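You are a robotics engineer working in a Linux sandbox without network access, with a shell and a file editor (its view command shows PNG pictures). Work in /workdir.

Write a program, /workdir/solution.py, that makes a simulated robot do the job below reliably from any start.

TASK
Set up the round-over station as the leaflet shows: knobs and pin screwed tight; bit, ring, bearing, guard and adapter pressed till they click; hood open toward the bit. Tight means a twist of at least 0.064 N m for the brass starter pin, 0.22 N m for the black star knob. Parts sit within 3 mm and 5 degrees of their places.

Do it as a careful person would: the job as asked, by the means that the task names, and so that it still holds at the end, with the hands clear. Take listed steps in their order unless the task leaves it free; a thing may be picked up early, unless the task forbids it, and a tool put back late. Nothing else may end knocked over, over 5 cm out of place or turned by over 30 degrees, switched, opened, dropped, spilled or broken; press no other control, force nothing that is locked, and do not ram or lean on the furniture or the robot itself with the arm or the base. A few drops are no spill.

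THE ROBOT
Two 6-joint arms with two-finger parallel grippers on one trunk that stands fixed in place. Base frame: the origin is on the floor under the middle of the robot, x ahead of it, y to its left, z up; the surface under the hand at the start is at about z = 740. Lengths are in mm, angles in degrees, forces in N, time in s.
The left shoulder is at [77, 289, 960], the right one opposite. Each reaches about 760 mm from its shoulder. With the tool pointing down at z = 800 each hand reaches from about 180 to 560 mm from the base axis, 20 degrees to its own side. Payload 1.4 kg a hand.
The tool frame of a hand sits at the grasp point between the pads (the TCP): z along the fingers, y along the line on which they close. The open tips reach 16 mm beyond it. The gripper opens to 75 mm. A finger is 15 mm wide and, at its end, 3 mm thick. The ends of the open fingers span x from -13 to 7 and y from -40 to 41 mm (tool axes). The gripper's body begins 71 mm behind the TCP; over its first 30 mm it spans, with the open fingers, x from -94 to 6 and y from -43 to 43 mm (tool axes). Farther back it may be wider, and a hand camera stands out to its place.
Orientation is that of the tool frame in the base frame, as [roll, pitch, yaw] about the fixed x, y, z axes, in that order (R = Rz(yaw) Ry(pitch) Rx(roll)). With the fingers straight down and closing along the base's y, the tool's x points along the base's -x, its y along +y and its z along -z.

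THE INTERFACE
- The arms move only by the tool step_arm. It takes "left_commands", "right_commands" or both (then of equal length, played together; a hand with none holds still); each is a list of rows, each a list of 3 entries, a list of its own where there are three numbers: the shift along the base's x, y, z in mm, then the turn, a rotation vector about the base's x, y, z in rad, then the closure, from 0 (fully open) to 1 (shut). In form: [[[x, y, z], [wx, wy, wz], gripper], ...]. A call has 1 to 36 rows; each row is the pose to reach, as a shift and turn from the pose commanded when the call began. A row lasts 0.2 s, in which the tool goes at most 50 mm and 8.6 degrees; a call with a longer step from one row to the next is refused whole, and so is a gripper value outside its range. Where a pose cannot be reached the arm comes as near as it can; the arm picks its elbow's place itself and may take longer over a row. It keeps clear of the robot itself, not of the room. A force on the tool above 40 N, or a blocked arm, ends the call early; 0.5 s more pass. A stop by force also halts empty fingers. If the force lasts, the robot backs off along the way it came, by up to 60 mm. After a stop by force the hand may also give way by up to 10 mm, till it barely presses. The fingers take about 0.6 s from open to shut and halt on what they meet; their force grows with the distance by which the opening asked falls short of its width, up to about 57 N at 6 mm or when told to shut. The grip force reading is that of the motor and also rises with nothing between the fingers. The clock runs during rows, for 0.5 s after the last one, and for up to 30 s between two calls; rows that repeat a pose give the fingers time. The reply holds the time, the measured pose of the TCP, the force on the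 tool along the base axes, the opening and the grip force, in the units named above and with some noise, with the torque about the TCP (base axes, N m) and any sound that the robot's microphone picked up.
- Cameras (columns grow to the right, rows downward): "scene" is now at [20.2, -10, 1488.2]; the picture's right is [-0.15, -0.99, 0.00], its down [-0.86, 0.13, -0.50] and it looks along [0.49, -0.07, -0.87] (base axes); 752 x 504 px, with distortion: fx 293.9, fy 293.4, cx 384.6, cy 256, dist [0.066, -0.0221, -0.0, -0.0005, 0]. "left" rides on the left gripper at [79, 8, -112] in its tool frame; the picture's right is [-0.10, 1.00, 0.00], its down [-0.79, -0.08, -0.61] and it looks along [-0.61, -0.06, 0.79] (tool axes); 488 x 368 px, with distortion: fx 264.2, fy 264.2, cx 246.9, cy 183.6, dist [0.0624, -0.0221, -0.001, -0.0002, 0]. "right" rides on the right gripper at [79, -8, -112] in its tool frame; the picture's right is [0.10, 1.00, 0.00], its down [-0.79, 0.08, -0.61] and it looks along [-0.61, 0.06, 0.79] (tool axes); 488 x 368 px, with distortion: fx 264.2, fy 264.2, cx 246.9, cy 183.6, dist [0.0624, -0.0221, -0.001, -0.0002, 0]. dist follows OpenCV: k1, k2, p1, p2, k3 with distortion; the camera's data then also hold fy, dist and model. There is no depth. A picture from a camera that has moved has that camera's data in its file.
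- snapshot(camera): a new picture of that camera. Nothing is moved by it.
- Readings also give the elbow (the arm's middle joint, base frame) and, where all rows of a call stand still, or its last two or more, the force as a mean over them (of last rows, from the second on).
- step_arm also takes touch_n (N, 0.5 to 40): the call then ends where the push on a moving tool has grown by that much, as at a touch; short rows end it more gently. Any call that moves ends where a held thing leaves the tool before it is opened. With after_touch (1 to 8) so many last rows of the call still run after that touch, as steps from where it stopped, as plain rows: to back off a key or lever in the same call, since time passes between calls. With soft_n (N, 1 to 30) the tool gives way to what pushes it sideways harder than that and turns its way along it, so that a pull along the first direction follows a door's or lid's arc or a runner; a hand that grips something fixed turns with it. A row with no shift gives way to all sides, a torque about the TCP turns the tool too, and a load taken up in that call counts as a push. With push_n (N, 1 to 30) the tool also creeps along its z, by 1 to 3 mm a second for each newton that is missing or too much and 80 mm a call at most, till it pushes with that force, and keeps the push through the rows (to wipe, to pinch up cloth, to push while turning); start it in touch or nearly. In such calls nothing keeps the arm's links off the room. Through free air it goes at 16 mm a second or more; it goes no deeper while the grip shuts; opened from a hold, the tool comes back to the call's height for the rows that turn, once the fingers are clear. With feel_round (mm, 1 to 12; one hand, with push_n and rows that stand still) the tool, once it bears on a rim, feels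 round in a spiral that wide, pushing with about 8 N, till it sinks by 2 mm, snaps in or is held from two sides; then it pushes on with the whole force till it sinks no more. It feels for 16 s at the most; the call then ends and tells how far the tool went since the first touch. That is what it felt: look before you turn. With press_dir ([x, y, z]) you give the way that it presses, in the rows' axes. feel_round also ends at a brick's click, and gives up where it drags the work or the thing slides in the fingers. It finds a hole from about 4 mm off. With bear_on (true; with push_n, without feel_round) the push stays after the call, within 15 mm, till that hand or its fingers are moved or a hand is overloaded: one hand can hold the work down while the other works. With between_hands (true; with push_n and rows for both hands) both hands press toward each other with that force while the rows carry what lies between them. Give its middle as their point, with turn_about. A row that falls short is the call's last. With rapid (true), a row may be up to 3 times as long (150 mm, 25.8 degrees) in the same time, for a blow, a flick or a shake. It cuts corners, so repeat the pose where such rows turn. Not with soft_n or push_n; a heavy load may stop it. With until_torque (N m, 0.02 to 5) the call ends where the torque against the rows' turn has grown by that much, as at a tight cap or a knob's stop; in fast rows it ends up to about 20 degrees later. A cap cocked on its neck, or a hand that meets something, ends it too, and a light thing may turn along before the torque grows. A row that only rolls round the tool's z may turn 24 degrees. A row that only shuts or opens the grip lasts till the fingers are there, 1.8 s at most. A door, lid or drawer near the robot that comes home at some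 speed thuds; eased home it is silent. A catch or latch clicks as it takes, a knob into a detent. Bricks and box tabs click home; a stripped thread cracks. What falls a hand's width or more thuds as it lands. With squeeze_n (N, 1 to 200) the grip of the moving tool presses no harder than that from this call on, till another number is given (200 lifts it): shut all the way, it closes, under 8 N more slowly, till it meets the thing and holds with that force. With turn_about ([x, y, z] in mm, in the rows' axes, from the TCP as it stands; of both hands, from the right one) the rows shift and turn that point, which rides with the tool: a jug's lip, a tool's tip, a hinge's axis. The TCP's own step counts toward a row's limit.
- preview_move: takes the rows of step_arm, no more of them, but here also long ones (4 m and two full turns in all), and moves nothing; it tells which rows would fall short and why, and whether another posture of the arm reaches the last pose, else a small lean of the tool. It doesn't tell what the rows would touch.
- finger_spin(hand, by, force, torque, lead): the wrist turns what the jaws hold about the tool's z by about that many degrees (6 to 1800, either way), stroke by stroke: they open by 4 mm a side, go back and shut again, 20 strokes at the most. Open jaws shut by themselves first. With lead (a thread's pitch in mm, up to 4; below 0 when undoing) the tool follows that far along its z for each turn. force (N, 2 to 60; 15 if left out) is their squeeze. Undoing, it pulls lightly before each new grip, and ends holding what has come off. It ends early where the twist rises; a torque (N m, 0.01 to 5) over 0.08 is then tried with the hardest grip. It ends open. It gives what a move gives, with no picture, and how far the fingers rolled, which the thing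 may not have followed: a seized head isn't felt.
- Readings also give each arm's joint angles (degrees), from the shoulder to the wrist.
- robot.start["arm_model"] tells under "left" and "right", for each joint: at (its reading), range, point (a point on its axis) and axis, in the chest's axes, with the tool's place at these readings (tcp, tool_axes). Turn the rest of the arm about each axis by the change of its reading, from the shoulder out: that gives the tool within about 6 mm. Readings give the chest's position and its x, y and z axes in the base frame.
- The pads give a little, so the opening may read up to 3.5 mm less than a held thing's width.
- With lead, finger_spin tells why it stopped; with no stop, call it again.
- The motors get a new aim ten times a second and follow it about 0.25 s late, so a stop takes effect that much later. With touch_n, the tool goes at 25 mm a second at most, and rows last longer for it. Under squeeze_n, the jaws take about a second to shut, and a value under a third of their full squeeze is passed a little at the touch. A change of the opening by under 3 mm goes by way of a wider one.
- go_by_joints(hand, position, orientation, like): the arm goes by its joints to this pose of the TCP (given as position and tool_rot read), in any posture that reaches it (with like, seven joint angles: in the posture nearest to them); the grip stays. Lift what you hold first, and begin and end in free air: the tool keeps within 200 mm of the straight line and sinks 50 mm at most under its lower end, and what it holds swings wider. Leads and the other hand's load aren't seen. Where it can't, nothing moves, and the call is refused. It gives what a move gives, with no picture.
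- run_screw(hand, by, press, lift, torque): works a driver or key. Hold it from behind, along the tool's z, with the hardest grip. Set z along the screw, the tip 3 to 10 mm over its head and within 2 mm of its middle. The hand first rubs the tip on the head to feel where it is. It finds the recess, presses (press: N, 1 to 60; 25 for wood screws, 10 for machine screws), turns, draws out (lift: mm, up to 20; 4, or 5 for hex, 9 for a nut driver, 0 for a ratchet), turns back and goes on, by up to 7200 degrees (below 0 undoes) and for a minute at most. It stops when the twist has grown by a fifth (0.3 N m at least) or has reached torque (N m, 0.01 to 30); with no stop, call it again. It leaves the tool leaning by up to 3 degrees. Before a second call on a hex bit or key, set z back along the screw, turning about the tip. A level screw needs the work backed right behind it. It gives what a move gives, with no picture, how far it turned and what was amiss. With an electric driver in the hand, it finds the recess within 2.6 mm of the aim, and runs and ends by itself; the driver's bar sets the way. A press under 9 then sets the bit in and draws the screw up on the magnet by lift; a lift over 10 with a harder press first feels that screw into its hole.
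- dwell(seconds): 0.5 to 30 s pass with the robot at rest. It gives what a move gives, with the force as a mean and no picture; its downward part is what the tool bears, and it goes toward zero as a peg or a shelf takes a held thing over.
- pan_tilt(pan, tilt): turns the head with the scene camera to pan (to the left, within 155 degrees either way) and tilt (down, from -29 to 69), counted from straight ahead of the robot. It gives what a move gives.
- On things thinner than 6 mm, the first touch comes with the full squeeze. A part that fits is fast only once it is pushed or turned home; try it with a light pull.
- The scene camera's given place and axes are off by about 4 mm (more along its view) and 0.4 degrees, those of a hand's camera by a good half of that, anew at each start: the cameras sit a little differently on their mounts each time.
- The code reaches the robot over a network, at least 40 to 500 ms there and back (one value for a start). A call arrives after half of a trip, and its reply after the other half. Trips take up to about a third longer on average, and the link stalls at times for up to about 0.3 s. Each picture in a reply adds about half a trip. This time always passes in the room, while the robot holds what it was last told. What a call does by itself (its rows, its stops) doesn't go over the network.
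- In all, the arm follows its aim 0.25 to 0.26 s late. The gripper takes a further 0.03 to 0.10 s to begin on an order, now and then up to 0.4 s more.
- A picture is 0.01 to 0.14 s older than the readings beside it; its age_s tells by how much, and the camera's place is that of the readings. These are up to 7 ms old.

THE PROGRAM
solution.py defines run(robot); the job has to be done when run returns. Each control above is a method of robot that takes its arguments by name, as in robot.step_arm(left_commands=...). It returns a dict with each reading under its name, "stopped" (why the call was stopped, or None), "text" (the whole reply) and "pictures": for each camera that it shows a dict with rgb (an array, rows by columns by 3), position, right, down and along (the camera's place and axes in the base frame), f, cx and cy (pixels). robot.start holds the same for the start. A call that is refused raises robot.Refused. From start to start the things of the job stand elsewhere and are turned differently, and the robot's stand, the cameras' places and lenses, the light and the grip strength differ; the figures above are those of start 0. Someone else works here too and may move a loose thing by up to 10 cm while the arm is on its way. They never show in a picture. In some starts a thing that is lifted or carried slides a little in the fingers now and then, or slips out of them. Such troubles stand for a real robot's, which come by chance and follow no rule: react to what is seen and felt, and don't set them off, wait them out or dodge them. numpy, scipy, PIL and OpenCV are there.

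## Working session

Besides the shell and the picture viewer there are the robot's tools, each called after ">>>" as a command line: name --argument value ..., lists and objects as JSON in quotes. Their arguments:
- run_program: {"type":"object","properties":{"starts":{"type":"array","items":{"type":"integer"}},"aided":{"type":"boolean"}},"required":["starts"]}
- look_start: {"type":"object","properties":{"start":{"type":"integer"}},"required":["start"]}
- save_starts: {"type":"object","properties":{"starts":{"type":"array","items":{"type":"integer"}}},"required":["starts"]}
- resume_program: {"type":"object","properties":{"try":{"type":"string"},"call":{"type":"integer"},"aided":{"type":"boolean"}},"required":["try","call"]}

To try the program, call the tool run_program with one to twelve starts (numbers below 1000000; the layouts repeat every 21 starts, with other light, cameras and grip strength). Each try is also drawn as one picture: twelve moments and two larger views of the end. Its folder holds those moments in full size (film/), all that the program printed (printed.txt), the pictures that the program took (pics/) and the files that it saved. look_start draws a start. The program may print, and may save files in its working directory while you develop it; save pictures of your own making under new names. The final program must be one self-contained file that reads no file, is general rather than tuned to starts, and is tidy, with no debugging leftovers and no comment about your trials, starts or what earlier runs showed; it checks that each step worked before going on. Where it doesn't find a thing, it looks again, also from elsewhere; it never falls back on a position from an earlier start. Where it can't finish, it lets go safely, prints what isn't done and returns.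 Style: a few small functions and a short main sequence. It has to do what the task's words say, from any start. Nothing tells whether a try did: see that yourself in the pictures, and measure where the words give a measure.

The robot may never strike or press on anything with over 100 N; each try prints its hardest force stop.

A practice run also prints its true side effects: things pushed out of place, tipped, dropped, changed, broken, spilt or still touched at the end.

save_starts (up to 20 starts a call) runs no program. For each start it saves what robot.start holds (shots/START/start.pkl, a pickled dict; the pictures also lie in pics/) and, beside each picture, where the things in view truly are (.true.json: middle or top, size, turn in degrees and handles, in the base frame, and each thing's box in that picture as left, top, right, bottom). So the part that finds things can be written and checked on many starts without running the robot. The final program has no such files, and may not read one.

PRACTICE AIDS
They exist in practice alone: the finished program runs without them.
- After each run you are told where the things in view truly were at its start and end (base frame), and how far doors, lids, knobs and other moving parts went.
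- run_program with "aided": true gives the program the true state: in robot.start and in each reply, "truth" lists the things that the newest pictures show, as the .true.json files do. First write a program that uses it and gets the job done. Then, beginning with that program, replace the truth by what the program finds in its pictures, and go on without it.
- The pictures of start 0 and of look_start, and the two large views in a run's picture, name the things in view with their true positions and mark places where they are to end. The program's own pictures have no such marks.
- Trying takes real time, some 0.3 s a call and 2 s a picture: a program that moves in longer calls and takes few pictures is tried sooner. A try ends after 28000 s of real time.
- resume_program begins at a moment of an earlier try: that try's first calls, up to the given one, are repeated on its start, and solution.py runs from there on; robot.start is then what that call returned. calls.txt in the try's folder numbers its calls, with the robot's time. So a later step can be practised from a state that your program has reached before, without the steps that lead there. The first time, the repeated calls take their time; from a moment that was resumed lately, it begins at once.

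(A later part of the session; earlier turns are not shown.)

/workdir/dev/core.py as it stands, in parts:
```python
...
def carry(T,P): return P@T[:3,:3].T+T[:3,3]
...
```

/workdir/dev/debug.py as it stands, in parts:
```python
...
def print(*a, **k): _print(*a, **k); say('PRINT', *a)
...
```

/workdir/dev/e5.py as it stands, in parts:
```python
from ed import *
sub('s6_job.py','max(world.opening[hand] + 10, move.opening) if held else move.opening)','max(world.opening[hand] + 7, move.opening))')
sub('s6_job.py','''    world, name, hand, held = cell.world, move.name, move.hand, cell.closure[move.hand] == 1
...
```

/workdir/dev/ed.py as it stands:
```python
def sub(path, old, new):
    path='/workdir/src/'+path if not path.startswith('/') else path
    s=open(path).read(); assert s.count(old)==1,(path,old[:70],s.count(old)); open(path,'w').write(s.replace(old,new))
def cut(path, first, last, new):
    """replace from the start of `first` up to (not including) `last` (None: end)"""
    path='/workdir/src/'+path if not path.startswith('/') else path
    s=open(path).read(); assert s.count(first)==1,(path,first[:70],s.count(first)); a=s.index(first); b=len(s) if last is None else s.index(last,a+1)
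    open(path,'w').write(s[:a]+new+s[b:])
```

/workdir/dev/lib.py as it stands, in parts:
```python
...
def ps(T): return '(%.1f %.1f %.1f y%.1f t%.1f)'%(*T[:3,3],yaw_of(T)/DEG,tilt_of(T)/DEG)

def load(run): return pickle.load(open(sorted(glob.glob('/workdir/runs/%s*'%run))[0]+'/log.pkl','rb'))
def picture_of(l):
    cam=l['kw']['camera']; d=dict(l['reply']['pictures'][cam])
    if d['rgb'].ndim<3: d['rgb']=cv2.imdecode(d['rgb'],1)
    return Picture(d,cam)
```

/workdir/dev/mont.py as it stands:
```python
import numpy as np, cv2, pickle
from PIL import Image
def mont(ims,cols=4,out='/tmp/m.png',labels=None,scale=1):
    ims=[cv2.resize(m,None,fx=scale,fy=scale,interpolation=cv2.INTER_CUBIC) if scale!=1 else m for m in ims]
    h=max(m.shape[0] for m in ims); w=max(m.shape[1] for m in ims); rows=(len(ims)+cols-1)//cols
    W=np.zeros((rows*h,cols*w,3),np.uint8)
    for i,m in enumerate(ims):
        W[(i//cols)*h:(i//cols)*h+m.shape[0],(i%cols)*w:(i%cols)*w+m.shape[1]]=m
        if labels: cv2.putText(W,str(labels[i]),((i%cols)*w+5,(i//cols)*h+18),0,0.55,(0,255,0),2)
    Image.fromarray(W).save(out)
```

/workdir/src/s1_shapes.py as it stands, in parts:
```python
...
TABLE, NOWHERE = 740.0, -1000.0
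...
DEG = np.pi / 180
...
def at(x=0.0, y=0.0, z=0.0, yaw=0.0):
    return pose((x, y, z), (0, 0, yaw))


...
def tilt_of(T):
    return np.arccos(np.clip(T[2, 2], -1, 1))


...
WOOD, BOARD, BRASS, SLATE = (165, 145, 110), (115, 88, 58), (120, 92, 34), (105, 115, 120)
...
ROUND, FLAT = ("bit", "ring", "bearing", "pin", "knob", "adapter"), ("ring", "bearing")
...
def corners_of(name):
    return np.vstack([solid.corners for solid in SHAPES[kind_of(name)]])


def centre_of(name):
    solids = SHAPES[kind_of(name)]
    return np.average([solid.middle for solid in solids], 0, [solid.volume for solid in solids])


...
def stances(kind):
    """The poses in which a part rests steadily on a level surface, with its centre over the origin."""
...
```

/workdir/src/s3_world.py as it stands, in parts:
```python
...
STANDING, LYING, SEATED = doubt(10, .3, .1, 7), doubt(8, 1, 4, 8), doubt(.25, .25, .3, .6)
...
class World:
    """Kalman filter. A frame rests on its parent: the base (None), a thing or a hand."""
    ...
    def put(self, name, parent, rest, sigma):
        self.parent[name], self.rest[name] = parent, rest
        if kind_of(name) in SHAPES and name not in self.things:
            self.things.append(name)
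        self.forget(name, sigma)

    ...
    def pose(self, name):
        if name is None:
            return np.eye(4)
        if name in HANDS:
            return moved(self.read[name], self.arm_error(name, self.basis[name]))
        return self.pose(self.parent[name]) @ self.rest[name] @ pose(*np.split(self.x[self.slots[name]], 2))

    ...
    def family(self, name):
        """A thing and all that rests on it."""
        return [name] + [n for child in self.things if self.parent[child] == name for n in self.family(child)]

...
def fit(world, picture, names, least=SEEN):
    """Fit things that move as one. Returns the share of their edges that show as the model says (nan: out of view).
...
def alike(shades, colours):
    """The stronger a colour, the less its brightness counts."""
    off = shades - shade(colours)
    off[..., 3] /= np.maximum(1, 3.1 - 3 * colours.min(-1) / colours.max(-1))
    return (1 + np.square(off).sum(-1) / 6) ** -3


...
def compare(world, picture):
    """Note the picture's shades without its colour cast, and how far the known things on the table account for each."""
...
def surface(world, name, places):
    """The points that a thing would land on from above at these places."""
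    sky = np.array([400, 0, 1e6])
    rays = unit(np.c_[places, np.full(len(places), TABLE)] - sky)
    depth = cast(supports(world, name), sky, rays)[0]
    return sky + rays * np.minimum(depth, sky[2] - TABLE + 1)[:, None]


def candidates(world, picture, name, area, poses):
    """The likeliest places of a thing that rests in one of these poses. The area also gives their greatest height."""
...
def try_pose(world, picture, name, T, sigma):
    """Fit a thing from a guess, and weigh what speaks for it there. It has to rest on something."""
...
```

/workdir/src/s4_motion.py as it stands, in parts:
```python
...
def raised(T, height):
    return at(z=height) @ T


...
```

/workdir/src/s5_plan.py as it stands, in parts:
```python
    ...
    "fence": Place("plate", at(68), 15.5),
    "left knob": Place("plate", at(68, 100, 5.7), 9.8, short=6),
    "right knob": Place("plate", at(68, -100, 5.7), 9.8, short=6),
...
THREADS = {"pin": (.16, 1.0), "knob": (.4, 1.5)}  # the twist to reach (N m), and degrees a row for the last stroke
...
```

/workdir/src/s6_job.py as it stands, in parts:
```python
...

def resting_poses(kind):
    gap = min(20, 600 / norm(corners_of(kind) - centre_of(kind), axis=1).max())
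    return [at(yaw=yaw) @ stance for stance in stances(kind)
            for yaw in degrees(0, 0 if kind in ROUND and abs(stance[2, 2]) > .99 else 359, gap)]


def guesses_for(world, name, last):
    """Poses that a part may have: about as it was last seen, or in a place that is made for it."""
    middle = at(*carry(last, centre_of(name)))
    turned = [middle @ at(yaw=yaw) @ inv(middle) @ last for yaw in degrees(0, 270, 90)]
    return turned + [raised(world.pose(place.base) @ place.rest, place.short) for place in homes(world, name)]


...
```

View /tmp/m.png

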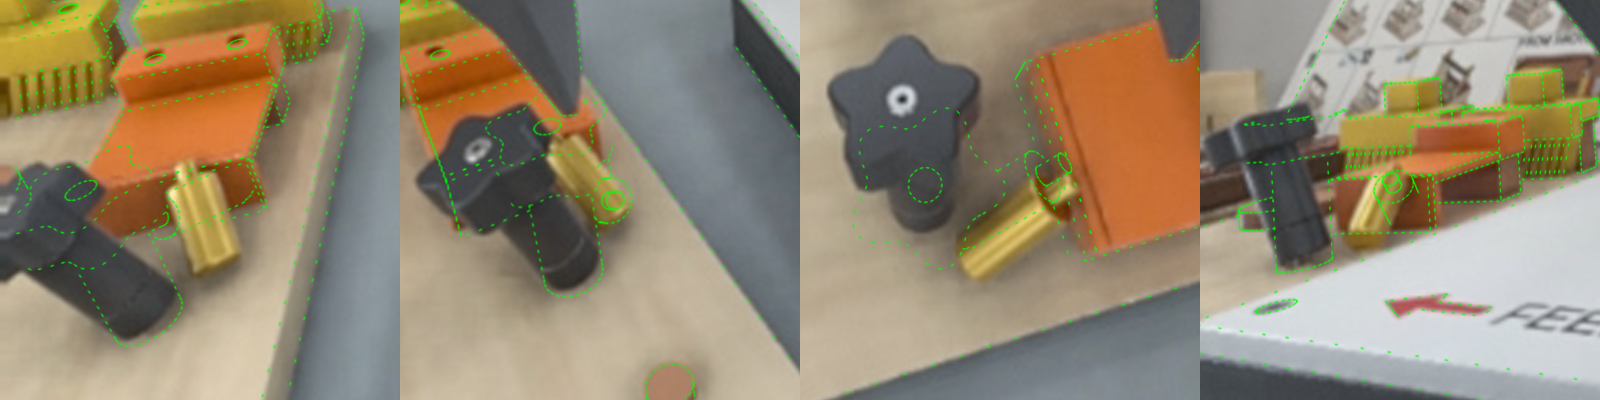

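```bash
cd /workdir/dev; cat > a.py <<'E'
from ed import *
cut('s6_job.py','def resting_poses','def guesses_for','''def resting_poses(kind):
    """A part's stances at all turns; a long, round one that lies may also be propped up at either end."""
    gap, poses = min(20, 600 / norm(corners_of(kind) - centre_of(kind), axis=1).max()), list(stances(kind))
    for tilt in degrees(55, 125, 70) if kind in THREADS else ():
        T = pose(turn=(0, tilt, 0)) @ at(*-centre_of(kind))
        poses.append(raised(T, -carry(T, corners_of(kind))[:, 2].min()))
    return [at(yaw=yaw) @ T for T in poses for yaw in degrees(0, 0 if kind in ROUND and abs(T[2, 2]) > .99 else 359, gap)]


''')
E
python3 a.py; python3 - <<'E'
from lib import *
for k in ('pin','knob','bit','adapter'): print(k,[round(tilt_of(T)/DEG) for T in stances(k)],len(resting_poses(k)))
E
python3 se.py pin 027_start202:189,192,194,229
```

```text
pin [91, 180] 55
knob [82, 180, 0] 68
bit [69, 130, 0] 37
adapter [0, 90, 180] 23
start202 189 True 3s 5/0.77/0.42/418,214,814,t99L 4/0.75/0.39/421,214,810,t120L 3/0.79/0.40/427,214,804,t130L <476 210 774 t126>
start202 192 False 3s -0/0.70/0.33/459,216,804,t104L -0/0.64/0.42/460,216,783,t81L -0/0.58/0.29/470,221,772,t55 <476 210 774 t126>
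start202 194 False 1s -0/0.00/0.00/0,0,-985,t0 -0/0.00/0.00/387,251,771,t0 -0/0.00/0.00/388,-93,799,t0 <476 210 774 t126>
start202 229 True 3s -2/0.74/0.27/405,114,796,t154L 2/0.70/0.34/407,119,796,t170L -2/0.72/0.29/413,125,795,t139L <476 210 774 t126>
```

View /tmp/m.png

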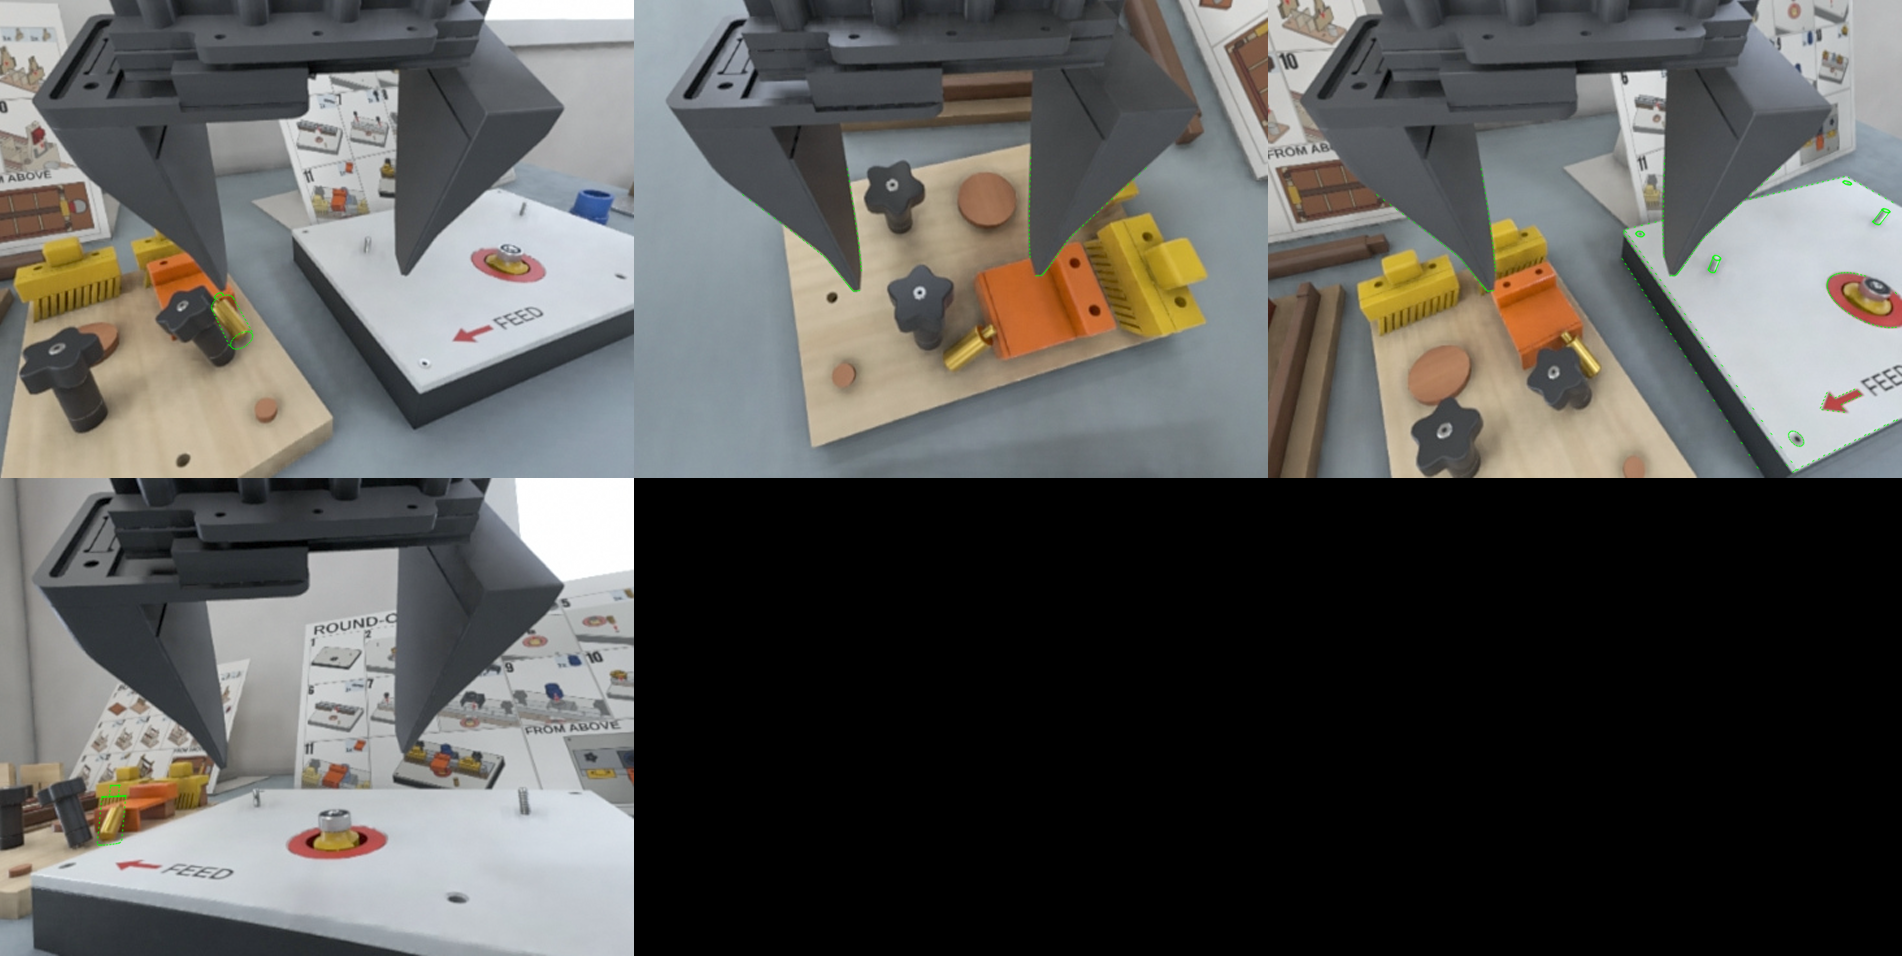

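```bash
cd /workdir/dev; cat > a.py <<'E'
from lib import *
N={l['n']:l for l in load('027_start202')}; ims=[]
for n in (192,194):
    l=N[n]; w=World(); vars(w).update({k:v.copy() for k,v in l['before'].items()}); w.P=w.P.astype(float); pic=picture_of(l); name='pin'
    w.put(name,None,at(z=NOWHERE),STANDING)
    for f in ('plate','holder'): fit(w,pic,w.family(f))
    compare(w,pic); a=alike(pic.shades,np.broadcast_to(np.array(BRASS,float),pic.rgb.shape))
    ims+=[pic.rgb.astype(np.uint8)[::-1,::-1].copy(),(255*np.dstack([a,pic.known,0*a])).astype(np.uint8)[::-1,::-1].copy()]
    print(carry(w.pose(l['kw']['camera']),np.array([0,0,130])),ps(w.pose('left knob')))
    c=candidates(w,pic,name,(420,520,160,260,9e9),resting_poses('pin')); 
    for T in c[:5]:
        t=try_pose(w,pic,name,T,LYING); print(carry(T,centre_of(name)),int(tilt_of(T)/DEG),'%.1f %.2f'%t[:2],carry(t.pose,centre_of(name)),int(tilt_of(t.pose)/DEG))
    print(surface(w,name,[(x,210) for x in range(440,500,6)])[:,2])
mont(ims,4)
E
python3 a.py
```

```text
[458.9 205.6 732.1] (434.0 300.5 758.2 y-8.1 t0.2)
[468.  214.  772.2] 55 0.4 0.50 [469.7 221.8 772.1] 55
[468.  214.  772.2] 55 1.6 0.63 [466.3 218.3 772.2] 54
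[468.  214.  764.2] 91 0.2 0.47 [464.4 218.3 764.2] 91
[468.  214.  764.2] 91 0.4 0.50 [464.6 218.4 764.2] 91
[468.  214.  772.2] 54 0.7 0.61 [471.8 222.  772.3] 54
[757.8 813.5 813.5 757.8 757.8 757.8 757.8 757.8 781.4 781.4]
[460.2 215.3 785.2] (434.1 300.3 758.2 y-8.1 t0.2)
[462.  208.  772.2] 55 0.0 0.00 [462.  208.  772.2] 55
[462.  208.  773.4] 180 0.0 0.00 [462.  208.  773.4] 180
[462.  208.  771.8] 125 0.0 0.00 [462.  208.  771.8] 125
[468.  208.  771.8] 125 0.0 0.00 [468.  208.  771.8] 125
[462.  208.  772.2] 55 0.0 0.00 [462.  208.  772.2] 55
[757.8 813.5 813.5 757.8 757.8 757.8 757.8 757.8 781.4 781.4]
```

View /tmp/m.png

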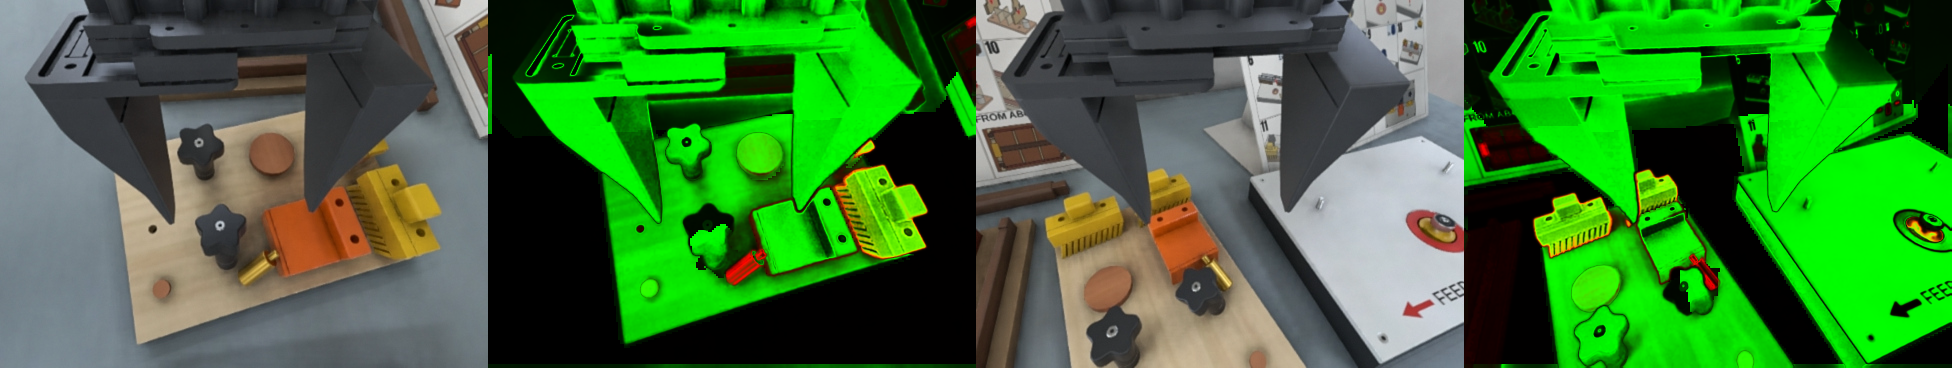

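```bash
cd /workdir; ls; ls dev src; wc -l src/*; cat dev/build.py; ls runs 2>/dev/null | tail -20
```

```text
dev
pics
runs
shots
solution.py
src
start0
dev:
a.py
att.py
ba1.py
ba2.pkl
ba2.py
base.py
bench.py
bitset.py
build.py
c_ad.py
c_bit.py
c_fb.py
c_hood.py
c_knob.py
c_pin.py
c_ring.py
c_ring2.py
c_ring3.py
cache.py
cache0.pkl
cache1.pkl
cal.py
cam.py
col.py
core.py
d1.py
debug.py
e1.py
e2.py
e3.py
e4.py
e5.py
e6.py
e6h.py
e7.py
e8.py
e9.py
ed.py
ev.py
exp2.py
exp3.py
exp4.py
fb.py
feat.py
feat0.pkl
feat1.pkl
fing.pkl
fing.py
fing2.py
fp.py
geo.py
h.py
hs.py
hv.py
ins.py
kin.py
lag.py
lay.py
lay2.py
lay3.py
lib.py
mkd.sh
mkset.py
mont.py
moved.py
mv.py
oor.py
ov.py
pre.py
scr.py
se.py
se2.py
sheet.py
show.py
slid.py
snap.py
so.py
src_v1
src_v2
src_v3
src_v4
src_v5
src_v6
src_v7
src_v8
survey.py
sv.py
t1.py
t2.py
t3.py
t4.py
t5.py
t6.py
tr.py
zo.py

src:
s1_shapes.py
s2_kin.py
s3_world.py
s4_motion.py
s5_plan.py
s6_job.py
  316 src/s1_shapes.py
   70 src/s2_kin.py
  540 src/s3_world.py
  206 src/s4_motion.py
  183 src/s5_plan.py
  495 src/s6_job.py
 1810 total
import sys,glob,os
# build.py final | - | experiment.py   env STOP=name
src=''.join(open(f).read() for f in sorted(glob.glob('/workdir/src/s[0-9]*.py')))
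if sys.argv[1]!='final':
    src+='\nSTOP=%r\n'%os.environ.get('STOP')+open('/workdir/dev/debug.py').read()
    if sys.argv[1]!='-': src+='\n'+open(sys.argv[1]).read()
compile(src,'s','exec'); open('/workdir/solution.py','w').write(src.rstrip()+'\n')
027_start207
027_start208
027_start210
027_start211
027_start218
028_start317
028_start318
028_start319
028_start320
028_start321
028_start322
028_start324
028_start325
028_start327
028_start328
028_start329
028_start330
029_start203
029_start319
029_start330
```

```bash
cd /workdir; cat src/s6_job.py
```

```text
# ---------------------------------------------------------------- finding things

def upright(first, last, gap, lift=0):
    return [at(z=lift, yaw=yaw) for yaw in degrees(first, last, gap)]


WHERE = {
    "plate": ((330, 600, -250, 150), upright(-20, 20, 5, 39.8)),
    "leaflet": ((560, 850, -400, 150), upright(-21, 21, 3)),
    "other leaflet": ((560, 850, 150, 800), upright(-21, 21, 3)),
    "holder": ((280, 680, 0, 480), upright(-45, 45, 5)),
    "fence": ((280, 700, -580, -150), upright(50, 130, 4)),
    "adapter": ((200, 720, -520, 100), [at()]),
    "hood": ((180, 680, -520, 100), upright(-180, 165, 15)),
}


def overview(cell, names):
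    """Find things on the table with the head's camera, turning it for those that are missed."""
    for hand in HANDS:
        cell.park(hand)
    for pan, tilt in ((0, 60), (-15, 54), (15, 54)):
        cell.take(cell.robot.pan_tilt(pan=pan, tilt=tilt))
        picture = cell.snapshot("scene")
        names = [name for name in names
                 if not search(cell.world, picture, name, (*WHERE[name][0], TABLE + 1), WHERE[name][1])]
        if not any("leaflet" not in name for name in names):
            return
    if "plate" in names or "holder" in names:
        raise Trouble("not found: " + ", ".join(names))


def survey(cell):
    for name, (area, _) in WHERE.items():
        cell.world.put(name, None, at(np.mean(area[:2]), np.mean(area[2:]), NOWHERE), STANDING)
    for name, rest in ON_HOLDER.items():
        cell.world.put(name, "holder", rest, SEATED)
    overview(cell, WHERE)


def viewpoint(world, name, spot, height, eyes, way):
    """The easiest hand and tool pose with a free view of a spot: from above and away from these eyes, or along a way."""
    obstacles, views = world.scene([name, *HANDS]), []
    spot = surface(world, name, [spot])[0] + (0, 0, 15)
    angles = np.array(list(product(degrees(-105, 105, 15), degrees(-20, 55, 15))))
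    poses = np.array([tool(*spot, *pair) @ at(0, 0, -height) for pair in angles])
    for hand in HANDS:
        for T, pair, cost in zip(poses, angles, strain(hand, poses, obstacles, 75, (0,))):
            eye = (T @ world.rest[hand + " camera"])[:3, 3]
            ray = unit(spot - eye)
            hidden = cast(obstacles, eye, ray[None])[0][0] < norm(spot - eye)
            if way is None:
                cost += abs(pair + (0, .2)) @ (.3, .8) + 3 * hidden + 5 * any(norm(eye - other) < 80 for other in eyes)
            else:
                cost += 40 * abs(ray @ way * (not hidden) - .65)
            views.append((cost, hand, T))
    return min(views, key=lambda view: view[0])


def resting_poses(kind):
    """A part's stances at all turns; a long, round one that lies may also be propped up at either end."""
    gap, poses = min(20, 600 / norm(corners_of(kind) - centre_of(kind), axis=1).max()), list(stances(kind))
    for tilt in degrees(55, 125, 70) if kind in THREADS else ():
        T = pose(turn=(0, tilt, 0)) @ at(*-centre_of(kind))
        poses.append(raised(T, -carry(T, corners_of(kind))[:, 2].min()))
    return [at(yaw=yaw) @ T for T in poses for yaw in degrees(0, 0 if kind in ROUND and abs(T[2, 2]) > .99 else 359, gap)]


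def guesses_for(world, name, last):
    """Poses that a part may have: about as it was last seen, or in a place that is made for it."""
    middle = at(*carry(last, centre_of(name)))
    turned = [middle @ at(yaw=yaw) @ inv(middle) @ last for yaw in degrees(0, 270, 90)]
    return turned + [raised(world.pose(place.base) @ place.rest, place.short) for place in homes(world, name)]


def view(cell, name, spot, height, eyes, way=None):
    """Point a hand's camera at a spot, as far as the arm goes. Returns that hand, or None if neither can."""
    cost, hand, T = viewpoint(cell.world, name, spot, height, eyes, way)
    if np.isinf(cost):
        return None
    cell.park(other_than(hand))
    cell.closure[hand] = 0
    with suppress(Trouble):
        cell.travel(hand, T)
    eyes.append((T @ cell.world.rest[hand + " camera"])[:3, 3])
    return hand


def examine(cell, name, spot, last, eyes):
    """Search round a spot with the hands' cameras, until two views from different sides agree."""
    world, kind, found, chances = cell.world, kind_of(name), False, 1
    marks = np.array([(0, 0, 0), (0, 0, 30 * (kind not in FLAT)), (30 * (kind not in (*ROUND, "hood")), 0, 0)])
    for _ in range(5):
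        reach, height = (40, 90) if found else (130, 140)
        hand = chances and view(cell, name, spot, height, eyes)
        if not hand:
            return False
        cell.look(hand, base="holder")
        area = (spot[0] - reach, spot[0] + reach, spot[1] - reach, spot[1] + reach, np.inf)
        if not search(world, cell.picture, name, area, resting_poses(kind), guesses_for(world, name, last), 50):
            chances -= 1
        elif found and norm(carry(world.pose(name), marks) - carry(last, marks), axis=1).max() < 7:
            return True
        else:
            last, found, chances = world.pose(name), True, chances + (not found)
            spot = carry(last, centre_of(name))[:2]
    return False


def locate(cell, name):
    """Find a part anew: where it was last, then farther and farther off. Returns whether it was found."""
    world, eyes = cell.world, []
    if world.parent[name] == "holder":
        overview(cell, ["holder"])
    last = world.pose(name)
    centre = carry(last, centre_of(name))[:2]
    grid = sorted(product((270, 430, 590), range(-510, 520, 170)), key=lambda spot: norm(spot - centre))
    for spot in (centre, centre, *grid) * 2:
        world.put(name, None, at(*centre, NOWHERE), STANDING)
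        if examine(cell, name, spot, last, eyes):
            return True
    return False


def sight(cell, hand, name, base="plate"):
    """Make sure of a part's pose. Returns whether the base matches its model as well."""
    shares = cell.look(hand, name, base)
    if not shares[name] >= SEEN:
        raise Lost(f"the {name} is not where it should be")
    return shares.get(cell.world.root(base)) != 0


def wall_shading(world, picture, T):
    """How much brighter the hood's side toward -x of T is at the top than at the foot; 0 if it doesn't show.

    A wall gets brighter upward, while the opening leads into shadow.
    """
    camera = world.pose(picture.frame)
    points = carry(T, np.array(list(product([-29], range(-20, 21, 2), (6, 28)))))
    pixels, rays = picture.pixels(carry(inv(camera), points)), points - camera[:3, 3]
    free = cast(world.scene(["hood"]), camera[:3, 3], unit(rays))[0] > norm(rays, axis=1)
    shown = (free & picture.inside(pixels) & (unit(rays) @ T[:3, 0] > .16)).reshape(-1, 2).all(1)
    if shown.sum() < 8:
        return 0
    u, v = pixels.reshape(-1, 2, 2)[shown].round().astype(int).T
    foot, top = picture.rgb[v, u].mean((1, 2)) + 10
    return np.log(top / foot)


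def find_opening(cell):
    """Look at one side of the hood after another, until the open one or all the others were seen."""
    world, turns, walls = cell.world, upright(0, 270, 90), np.zeros(4)
    yaws = np.array([yaw_of(world.pose("hood") @ turn) for turn in turns])
    for side in np.argsort(abs(yaws)):
        if not walls[side] and walls.min() > -.15 and (walls > .08).sum() < 3:
            T = world.pose("hood") @ turns[side] @ at(-29)
            hand = view(cell, "hood", T[:2, 3], 120, [], T[:3, 0])
            if hand:
                sight(cell, hand, "hood")
                walls += [wall_shading(world, cell.picture, world.pose("hood") @ turn) for turn in turns]
    base = world.parent["hood"]
    world.put("hood", base, inv(world.pose(base)) @ world.pose("hood") @ turns[walls.argmin()], NUDGED)


# ---------------------------------------------------------------- taking and placing

def lower(cell, hand, name, goal, stop, entry=-9, most=6):
    """Steer the tool or its part down to `stop` over a goal, until a push or a click. Returns the height reached.

    It waits over the guide's entry till it is in line, and goes straight on from there.
    """
    waits, clicks = 0, cell.sounds.count("snap")
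    for _ in range(40):
        miss = cell.miss(name, goal())
        height, aside = -miss[2], norm(miss[:2])
        if abs(height - stop) < (.8 if stop < 5 else 2) or cell.force(hand)[2] > most or cell.sounds.count("snap") > clicks:
            break
        stride = min(height - stop, max(3, .7 * (height - max(entry + 2, -2))))
        if entry + 1 < height < entry + 6 and aside > .8 and waits < 5:
            stride, waits = height - entry - 3, waits + 1
        elif entry + 6 < height and aside > 4.5 and waits < 2:
            stride, waits = min(stride, 0), waits + 1
        step = miss * (.9 if aside > 3 else .6) * (height > entry + 1)
        if cell.nudge(hand, name, np.r_[step[:2], -stride, step[3:]], max(1.6, stride / 3)):
            raise Trouble(f"the {hand} hand is blocked")
    return -cell.miss(name, goal())[2]


def end_of(world, move):
    return world.pose(move.place.base) @ move.end


def is_in(world, move):
    """Whether the part has entered its guide, or rests on the table where it should."""
    end, T, place = end_of(world, move), world.pose(move.name), move.place
    step = step_between(end, T)
    turned = tilt_of(inv(end) @ T) / 2 if kind_of(move.name) in ROUND else norm(step[3:])
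    across = 12 if place.base == "table" else np.clip(place.entry - place.short, 2.5, 4.5)
    depth = (place.short + place.entry) / 2 or 4
    if place is SEATS["ring"] and norm(step[:2]) < .9:
        depth = place.entry + 2.5  # the fingertips may keep it up; its bevel will lead it in
    return abs(step[2]) < depth and norm(step[:2]) < across and turned < 6 * DEG


def is_screwed(move):
    return move.final and kind_of(move.name) in THREADS


def on_thread(world, move):
    """Whether a screw stands in its seat, where it may not be pulled."""
    off = inv(end_of(world, move)) @ world.pose(move.name)
    near = norm(off[:2, 3]) < 5 and off[2, 3] < move.place.entry - 1 and tilt_of(off) < 12 * DEG
    return is_screwed(move) and near


def placed(world, move):
    return is_in(world, move) or on_thread(world, move)


def hold_now(world, move):
    return inv(world.pose(move.name)) @ world.pose(move.hand)


def grasp(cell, move):
    world, name, hand = cell.world, move.name, move.hand
    goal = lambda: world.pose(name) @ move.hold
    cell.park(other_than(hand))
    cell.closure[hand] = 1 - move.opening / 75
    cell.travel(hand, raised(goal(), 48))
    sight(cell, hand, name)
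    lower(cell, hand, hand, goal, 22)
    sight(cell, hand, name)
    if lower(cell, hand, hand, goal, 0) > 3:
        raise Trouble(f"the fingers met something beside the {name}")
    cell.jaws(hand, 0)
    if not -6 < world.opening[hand] - move.grip.width < 4:
        raise Lost(f"the fingers missed the {name}")
    world.attach(name, hand, doubt(1.2, 1, 2, 4))


def lift(cell, move):
    if cell.shift(move.hand, (0, 0, 40), 5, 2, touch_n=20):
        raise Trouble(f"the {move.name} does not come free")
    sight(cell, move.hand, move.name)
    pads = [carry(hold, np.array([0, 0, 10])) for hold in (move.hold, hold_now(cell.world, move))]
    if norm(pads[0] - pads[1]) > 9:
        raise Trouble(f"the {move.name} slid in the fingers")


def next_aim(misses):
    """Where a guide most likely is, given the offsets at which the part landed on its rim."""
    grid = np.array(list(product(np.linspace(-3, 3, 25), repeat=2)))
    near = lambda offset, width: np.exp(-.5 * np.square((grid - offset) / width).sum(1))
    return grid[np.prod([near(0, 1)] + [1 - .7 * near(miss, .6) for miss in misses], 0).argmax()]


def hover(cell, move, goal):
    """Carry the part to where it hangs free over a goal."""
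    world, name, hand = cell.world, move.name, move.hand
    poses = np.array([raised(goal, move.place.entry + height) for height in range(30, 75, 6)])
    T = poses[np.minimum(gaps_at(world.scene([hand, name]), poses, thing_points(name)), 12).argmax()]
    cell.travel(hand, T @ inv(world.pose(name)) @ world.pose(hand), 20)
    sight(cell, hand, name, move.place.base)


def still_fits(world, move):
    """Whether the hand can bring the part to its place as it now holds it."""
    there = raised(end_of(world, move), move.place.short + 3) @ hold_now(world, move)
    cost = strain(move.hand, there[None], world.scene([move.name, *HANDS]), world.opening[move.hand], (0,))[0]
    return np.isfinite(cost) or distance(hold_now(world, move), move.hold, 50) < 5


def insert(cell, move):
    """Set the part into its guide; where it lands on the rim, lift it and aim anew."""
    world, name, hand, place, misses = cell.world, move.name, move.hand, move.place, []
    beside = lambda: world.pose(place.base) @ at(place.aside) @ move.end
    leaning = at(-place.aside / 6) @ move.end @ pose(turn=(0, place.lean, 0))
    goal = lambda: at(*next_aim(misses)) @ world.pose(place.base) @ leaning
    stop = place.short if move.final and name in PRESSED else -4
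    hover(cell, move, beside())
    for attempt in range(12):
        if not still_fits(world, move):
            raise Trouble(f"the {name} has shifted too far in the fingers")
        lower(cell, hand, name, beside, place.entry + 9)
        sight(cell, hand, name, place.base)
        over = cell.aim[hand]
        lower(cell, hand, name, goal, stop, place.entry, min(5 + attempt / 2, 8))
        world.may_tip(name, 3 * DEG)
        entered = sight(cell, hand, name, place.base) and placed(world, move) or cell.latched()
        misses.append(-cell.miss(name, end_of(world, move))[:2])
        if entered and (not is_screwed(move) or takes_thread(cell, move)):
            return
        cell.shift(hand, (0, 0, max(0, over[2, 3] + 2 - cell.aim[hand][2, 3])), 3, 0)
        cell.shift(hand, step_between(cell.aim[hand], raised(over, 2)), 10, 2)
        world.may_tip(name, 3 * DEG)
    raise Trouble(f"the {name} does not go in")


def press(cell, hand):
    """Push straight down, harder each time, until the click."""
    for force in (8, 12, 15):
        if not cell.latched():
            cell.send(hand, [cell.aim[hand]], 9, push_n=force, press_dir=[0, 0, -1], bear_on=True)


def let_go(cell, move):
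    world, name, hand = cell.world, move.name, move.hand
    if cell.force(hand)[2] > 5 and name not in PRESSED:
        cell.shift(hand, (0, 0, cell.force(hand)[2] / 2), 3, 2)
    off = inv(end_of(world, move)) @ world.pose(name)
    world.put(name, move.place.base, move.end @ at(yaw=yaw_of(off)), doubt(max(1.5, norm(off[:2, 3])), 2, 4, 3))
    cell.jaws(hand, world.opening[hand] + (6 if name == "bit" else 10), 1.5 * (move.final and name in PRESSED))


def press_ring(cell, move):
    """Push it flush with the fingertips; if it doesn't click, look where it lies and push again."""
    world, hand = cell.world, move.hand
    goal = lambda: at(*world.pose("ring")[:2, 3] - end_of(world, move)[:2, 3], 4) @ end_of(world, move) @ move.hold
    for _ in range(4):
        if not cell.latched():
            cell.shift(hand, (0, 0, 14), 5, 2)
            cell.jaws(hand, 43)
            cell.look(hand, "ring")
            lower(cell, hand, hand, goal, 4, 5)
            press(cell, hand)
            world.put("ring", "plate", move.end, doubt(2, 2, 4, 3))


def leave(cell, move):
    """Lift the hand off a part and check that it sits in its place."""
    world, name, place = cell.world, move.name, move.place
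    cell.shift(move.hand, (0, 0, 40), 6, 2)
    sight(cell, move.hand, name)
    if move.final:
        off, clicks = inv(end_of(world, move)) @ world.pose(name), name in (*PRESSED, "ring")
        if max(norm(off[:3, 3]) / 2.5, tilt_of(off) / (4 * DEG)) > 1 + clicks or clicks and not cell.latched():
            raise Trouble(f"the {name} does not sit fast in its place")
        world.put(name, place.base, move.end @ at(yaw=yaw_of(off) * (kind_of(name) in ROUND)), SEATED)


def put_down(cell, move):
    """Lower a part, however it lies in the fingers, onto the table: where it came from, or on a free spot."""
    world, name, hand = cell.world, move.name, move.hand
    T = world.pose(move.start.base) @ move.start.rest
    spots = [(T[:2, 3], 0), *product(table_spots(world, name), degrees(-90, 90, 45))]
    tools = np.array([at(*spot, 0, yaw) @ at(*-T[:2, 3]) @ T @ move.hold for spot, yaw in spots])
    ends = tools @ inv(hold_now(world, move))
    tools[:, 2, 3] += TABLE + 2 - carry(ends[0], corners_of(name))[:, 2].min()
    costs = strain(hand, tools, world.scene([name, *HANDS]), move.opening)
    for i, end in enumerate(tools @ inv(hold_now(world, move))):
        costs[i] += 99 * (not has_room(world, name, Place(None, end), 15 if i else 0)) + 10 * (i > 0)
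    end = tools[costs.argmin()]
    cell.travel(hand, raised(end, 50))
    lower(cell, hand, hand, lambda: end, -10, 40)


def withdraw(cell, move):
    """Get the hand empty and clear after a trouble; a part goes back to its place on the holder, or onto the table."""
    world, name, hand = cell.world, move.name, move.hand
    back = move._replace(place=move.start, end=move.start.rest, final=False)
    bases = lambda: [way.place.base for way in (move, back) if placed(world, way) and way.place.base != "table"]
    for way_out in (insert, put_down)[move.start.base == "table":]:
        if cell.held(hand) and not bases():
            with suppress(Trouble):
                way_out(cell, back)
    if cell.held(hand):
        with suppress(Trouble):
            cell.shift(hand, (0, 0, TABLE - world.pose(hand)[2, 3]), 5, touch_n=8)
        world.attach(name, next(iter(bases()), None), NUDGED)
    cell.jaws(hand, max(world.opening[hand] + 7, move.opening))
    cell.shift(hand, (0, 0, 40), 6, 2)


# ---------------------------------------------------------------- screwing

class Spindle:
    """Turns the screw in a hand about the axis of its seat, between a low and a high angle."""

    def __init__(self, cell, move):
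        world, self.cell, self.hand = cell.world, cell, move.hand
        self.axis, self.hold = world.pose(move.place.base) @ move.place.rest, hold_now(world, move)
        self.height = np.clip(-cell.miss(move.name, self.axis)[2], 0, move.place.short)
        self.angle, ends = self.angle_near(0), []
        for way in (-1, 1):
            angles = self.angle + way * degrees(0, 120, 4)
            poses = np.array([self.tool_at(angle, 0) for angle in angles[1:]])
            costs = strain(move.hand, poses, world.scene([move.name, *HANDS]), move.grip.loose, (-6, 9))
            ends.append(angles[max(0, np.isinf([*costs, np.inf]).argmax() - 2)])
        middle = np.clip(np.mean(ends), self.angle - 60 * DEG, self.angle + 60 * DEG)
        self.low, self.high = max(ends[0], middle - 65 * DEG), min(ends[1], middle + 65 * DEG)

    def tool_at(self, angle, press):
        return self.axis @ at(z=self.height - press, yaw=angle) @ self.hold

    def angle_near(self, guess):
        return guess + yaw_of(at(yaw=-guess) @ inv(self.axis) @ self.cell.world.pose(self.hand) @ inv(self.hold))

    def swing(self, last, press, pace=7, **options):
        """Turn at so many degrees a row. Returns whether the twist stopped it."""
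        angles = np.linspace(self.angle, last, int(abs(last - self.angle) / (pace * DEG)) + 2)[1:]
        poses = [self.cell.reading_for(self.hand, self.tool_at(angle, press)) for angle in angles]
        stop = self.cell.send(self.hand, poses, 2, **options)
        self.angle = self.angle_near(last) if stop else last
        return "torque" in (stop or "")


def takes_thread(cell, move):
    """Turn a screw back and on again, and try with a light pull whether it holds."""
    spindle = Spindle(cell, move)
    spindle.swing(min(spindle.high, max(spindle.angle, spindle.low + 70 * DEG)), 1.5)
    spindle.swing(max(spindle.low, spindle.angle - 70 * DEG), 2.5, until_torque=.12)
    before = cell.world.pose(move.hand)
    cell.shift(move.hand, (0, 0, 9), 3, 3)
    return cell.miss(move.hand, before)[2] > -4


def screw(cell, move):
    """Turn a part down its thread in quick strokes; once the twist rises, a slow one makes it tight."""
    world, name, hand, spindle, snug = cell.world, move.name, move.hand, Spindle(cell, move), False
    for _ in range(int(9 * 2 * np.pi / max(spindle.high - spindle.low, .4))):
        first, (twist, pace) = spindle.angle, THREADS[kind_of(name)] if snug else (.07, 7)
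        stopped = spindle.swing(spindle.low, 2.5, pace, until_torque=twist)
        if stopped and snug:
            return
        spindle.height, snug = max(0, spindle.height - (first - spindle.angle) / (2 * np.pi)), stopped
        world.attach(name, move.place.base, SEATED)
        cell.jaws(hand, move.grip.loose + 2)
        spindle.swing(spindle.high, 0)
        cell.jaws(hand, 0)
        world.attach(name, hand, doubt(1, 1, 1, 3))
    raise Trouble(f"the {name} does not get tight")


# ---------------------------------------------------------------- the job

def carry_out(cell, move):
    world, name = cell.world, move.name
    grasp(cell, move)
    if not placed(world, move):
        lift(cell, move)
        insert(cell, move)
    if is_screwed(move):
        screw(cell, move)
    elif move.final and name in PRESSED:
        press(cell, move.hand)
    elif name != "ring" and -cell.miss(name, end_of(world, move))[2] > .8:
        lower(cell, move.hand, name, partial(end_of, world, move), -3, 99, 12)
    let_go(cell, move)
    if move.final and name == "ring":
        press_ring(cell, move)
    leave(cell, move)


def mount(cell, name):
    """Bring a part into its seat. After a trouble: free the hand, find the part anew, and grip it another way."""
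    world, troubles, shunned, cell.sounds = cell.world, 0, [], ""
    unsure, fell = world.pose(name)[2, 3] < 0, False
    for _ in range(16):
        move = None
        try:
            if troubles > 11 or unsure and not locate(cell, name):
                break
            if name == "hood" and tilt_of(world.pose(name)) < 10 * DEG:
                find_opening(cell)
            move, unsure = next_move(world, name, shunned), False
            carry_out(cell, move)
            if move.final:
                return
        except (Trouble, cell.robot.Refused) as trouble:
            print(f"Trouble: {trouble}.")
            if move:
                shunned += [world.pose(move.start.base) @ move.start.rest @ move.hold, end_of(world, move) @ move.hold]
                withdraw(cell, move)
            troubles += 1 if move or isinstance(trouble, Lost) else 4
            unsure = isinstance(trouble, Lost) or not move or not world.parent[name]
            fell = fell or unsure
            if name == "bearing" and fell and not unsure and move.final and is_in(world, move):
                # It looks the same from both sides, but clicks only one way up.
                world.put(name, "bit", move.end @ pose((0, 0, 7.6), (np.pi, 0, 0)), SEATED)
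    raise Trouble(f"the {name} could not be mounted")


def run(robot):
    cell, to_do = Cell(robot), list(SEATS)
    try:
        survey(cell)
        while to_do:
            mount(cell, to_do[0])
            to_do.pop(0)
        print("The station is set up.")
    except (Trouble, robot.Refused) as trouble:
        print(f"Stopped: {trouble}. Not done: {', '.join(to_do)}.")
    for hand in HANDS:
        with suppress(Trouble):
            cell.park(hand)
```

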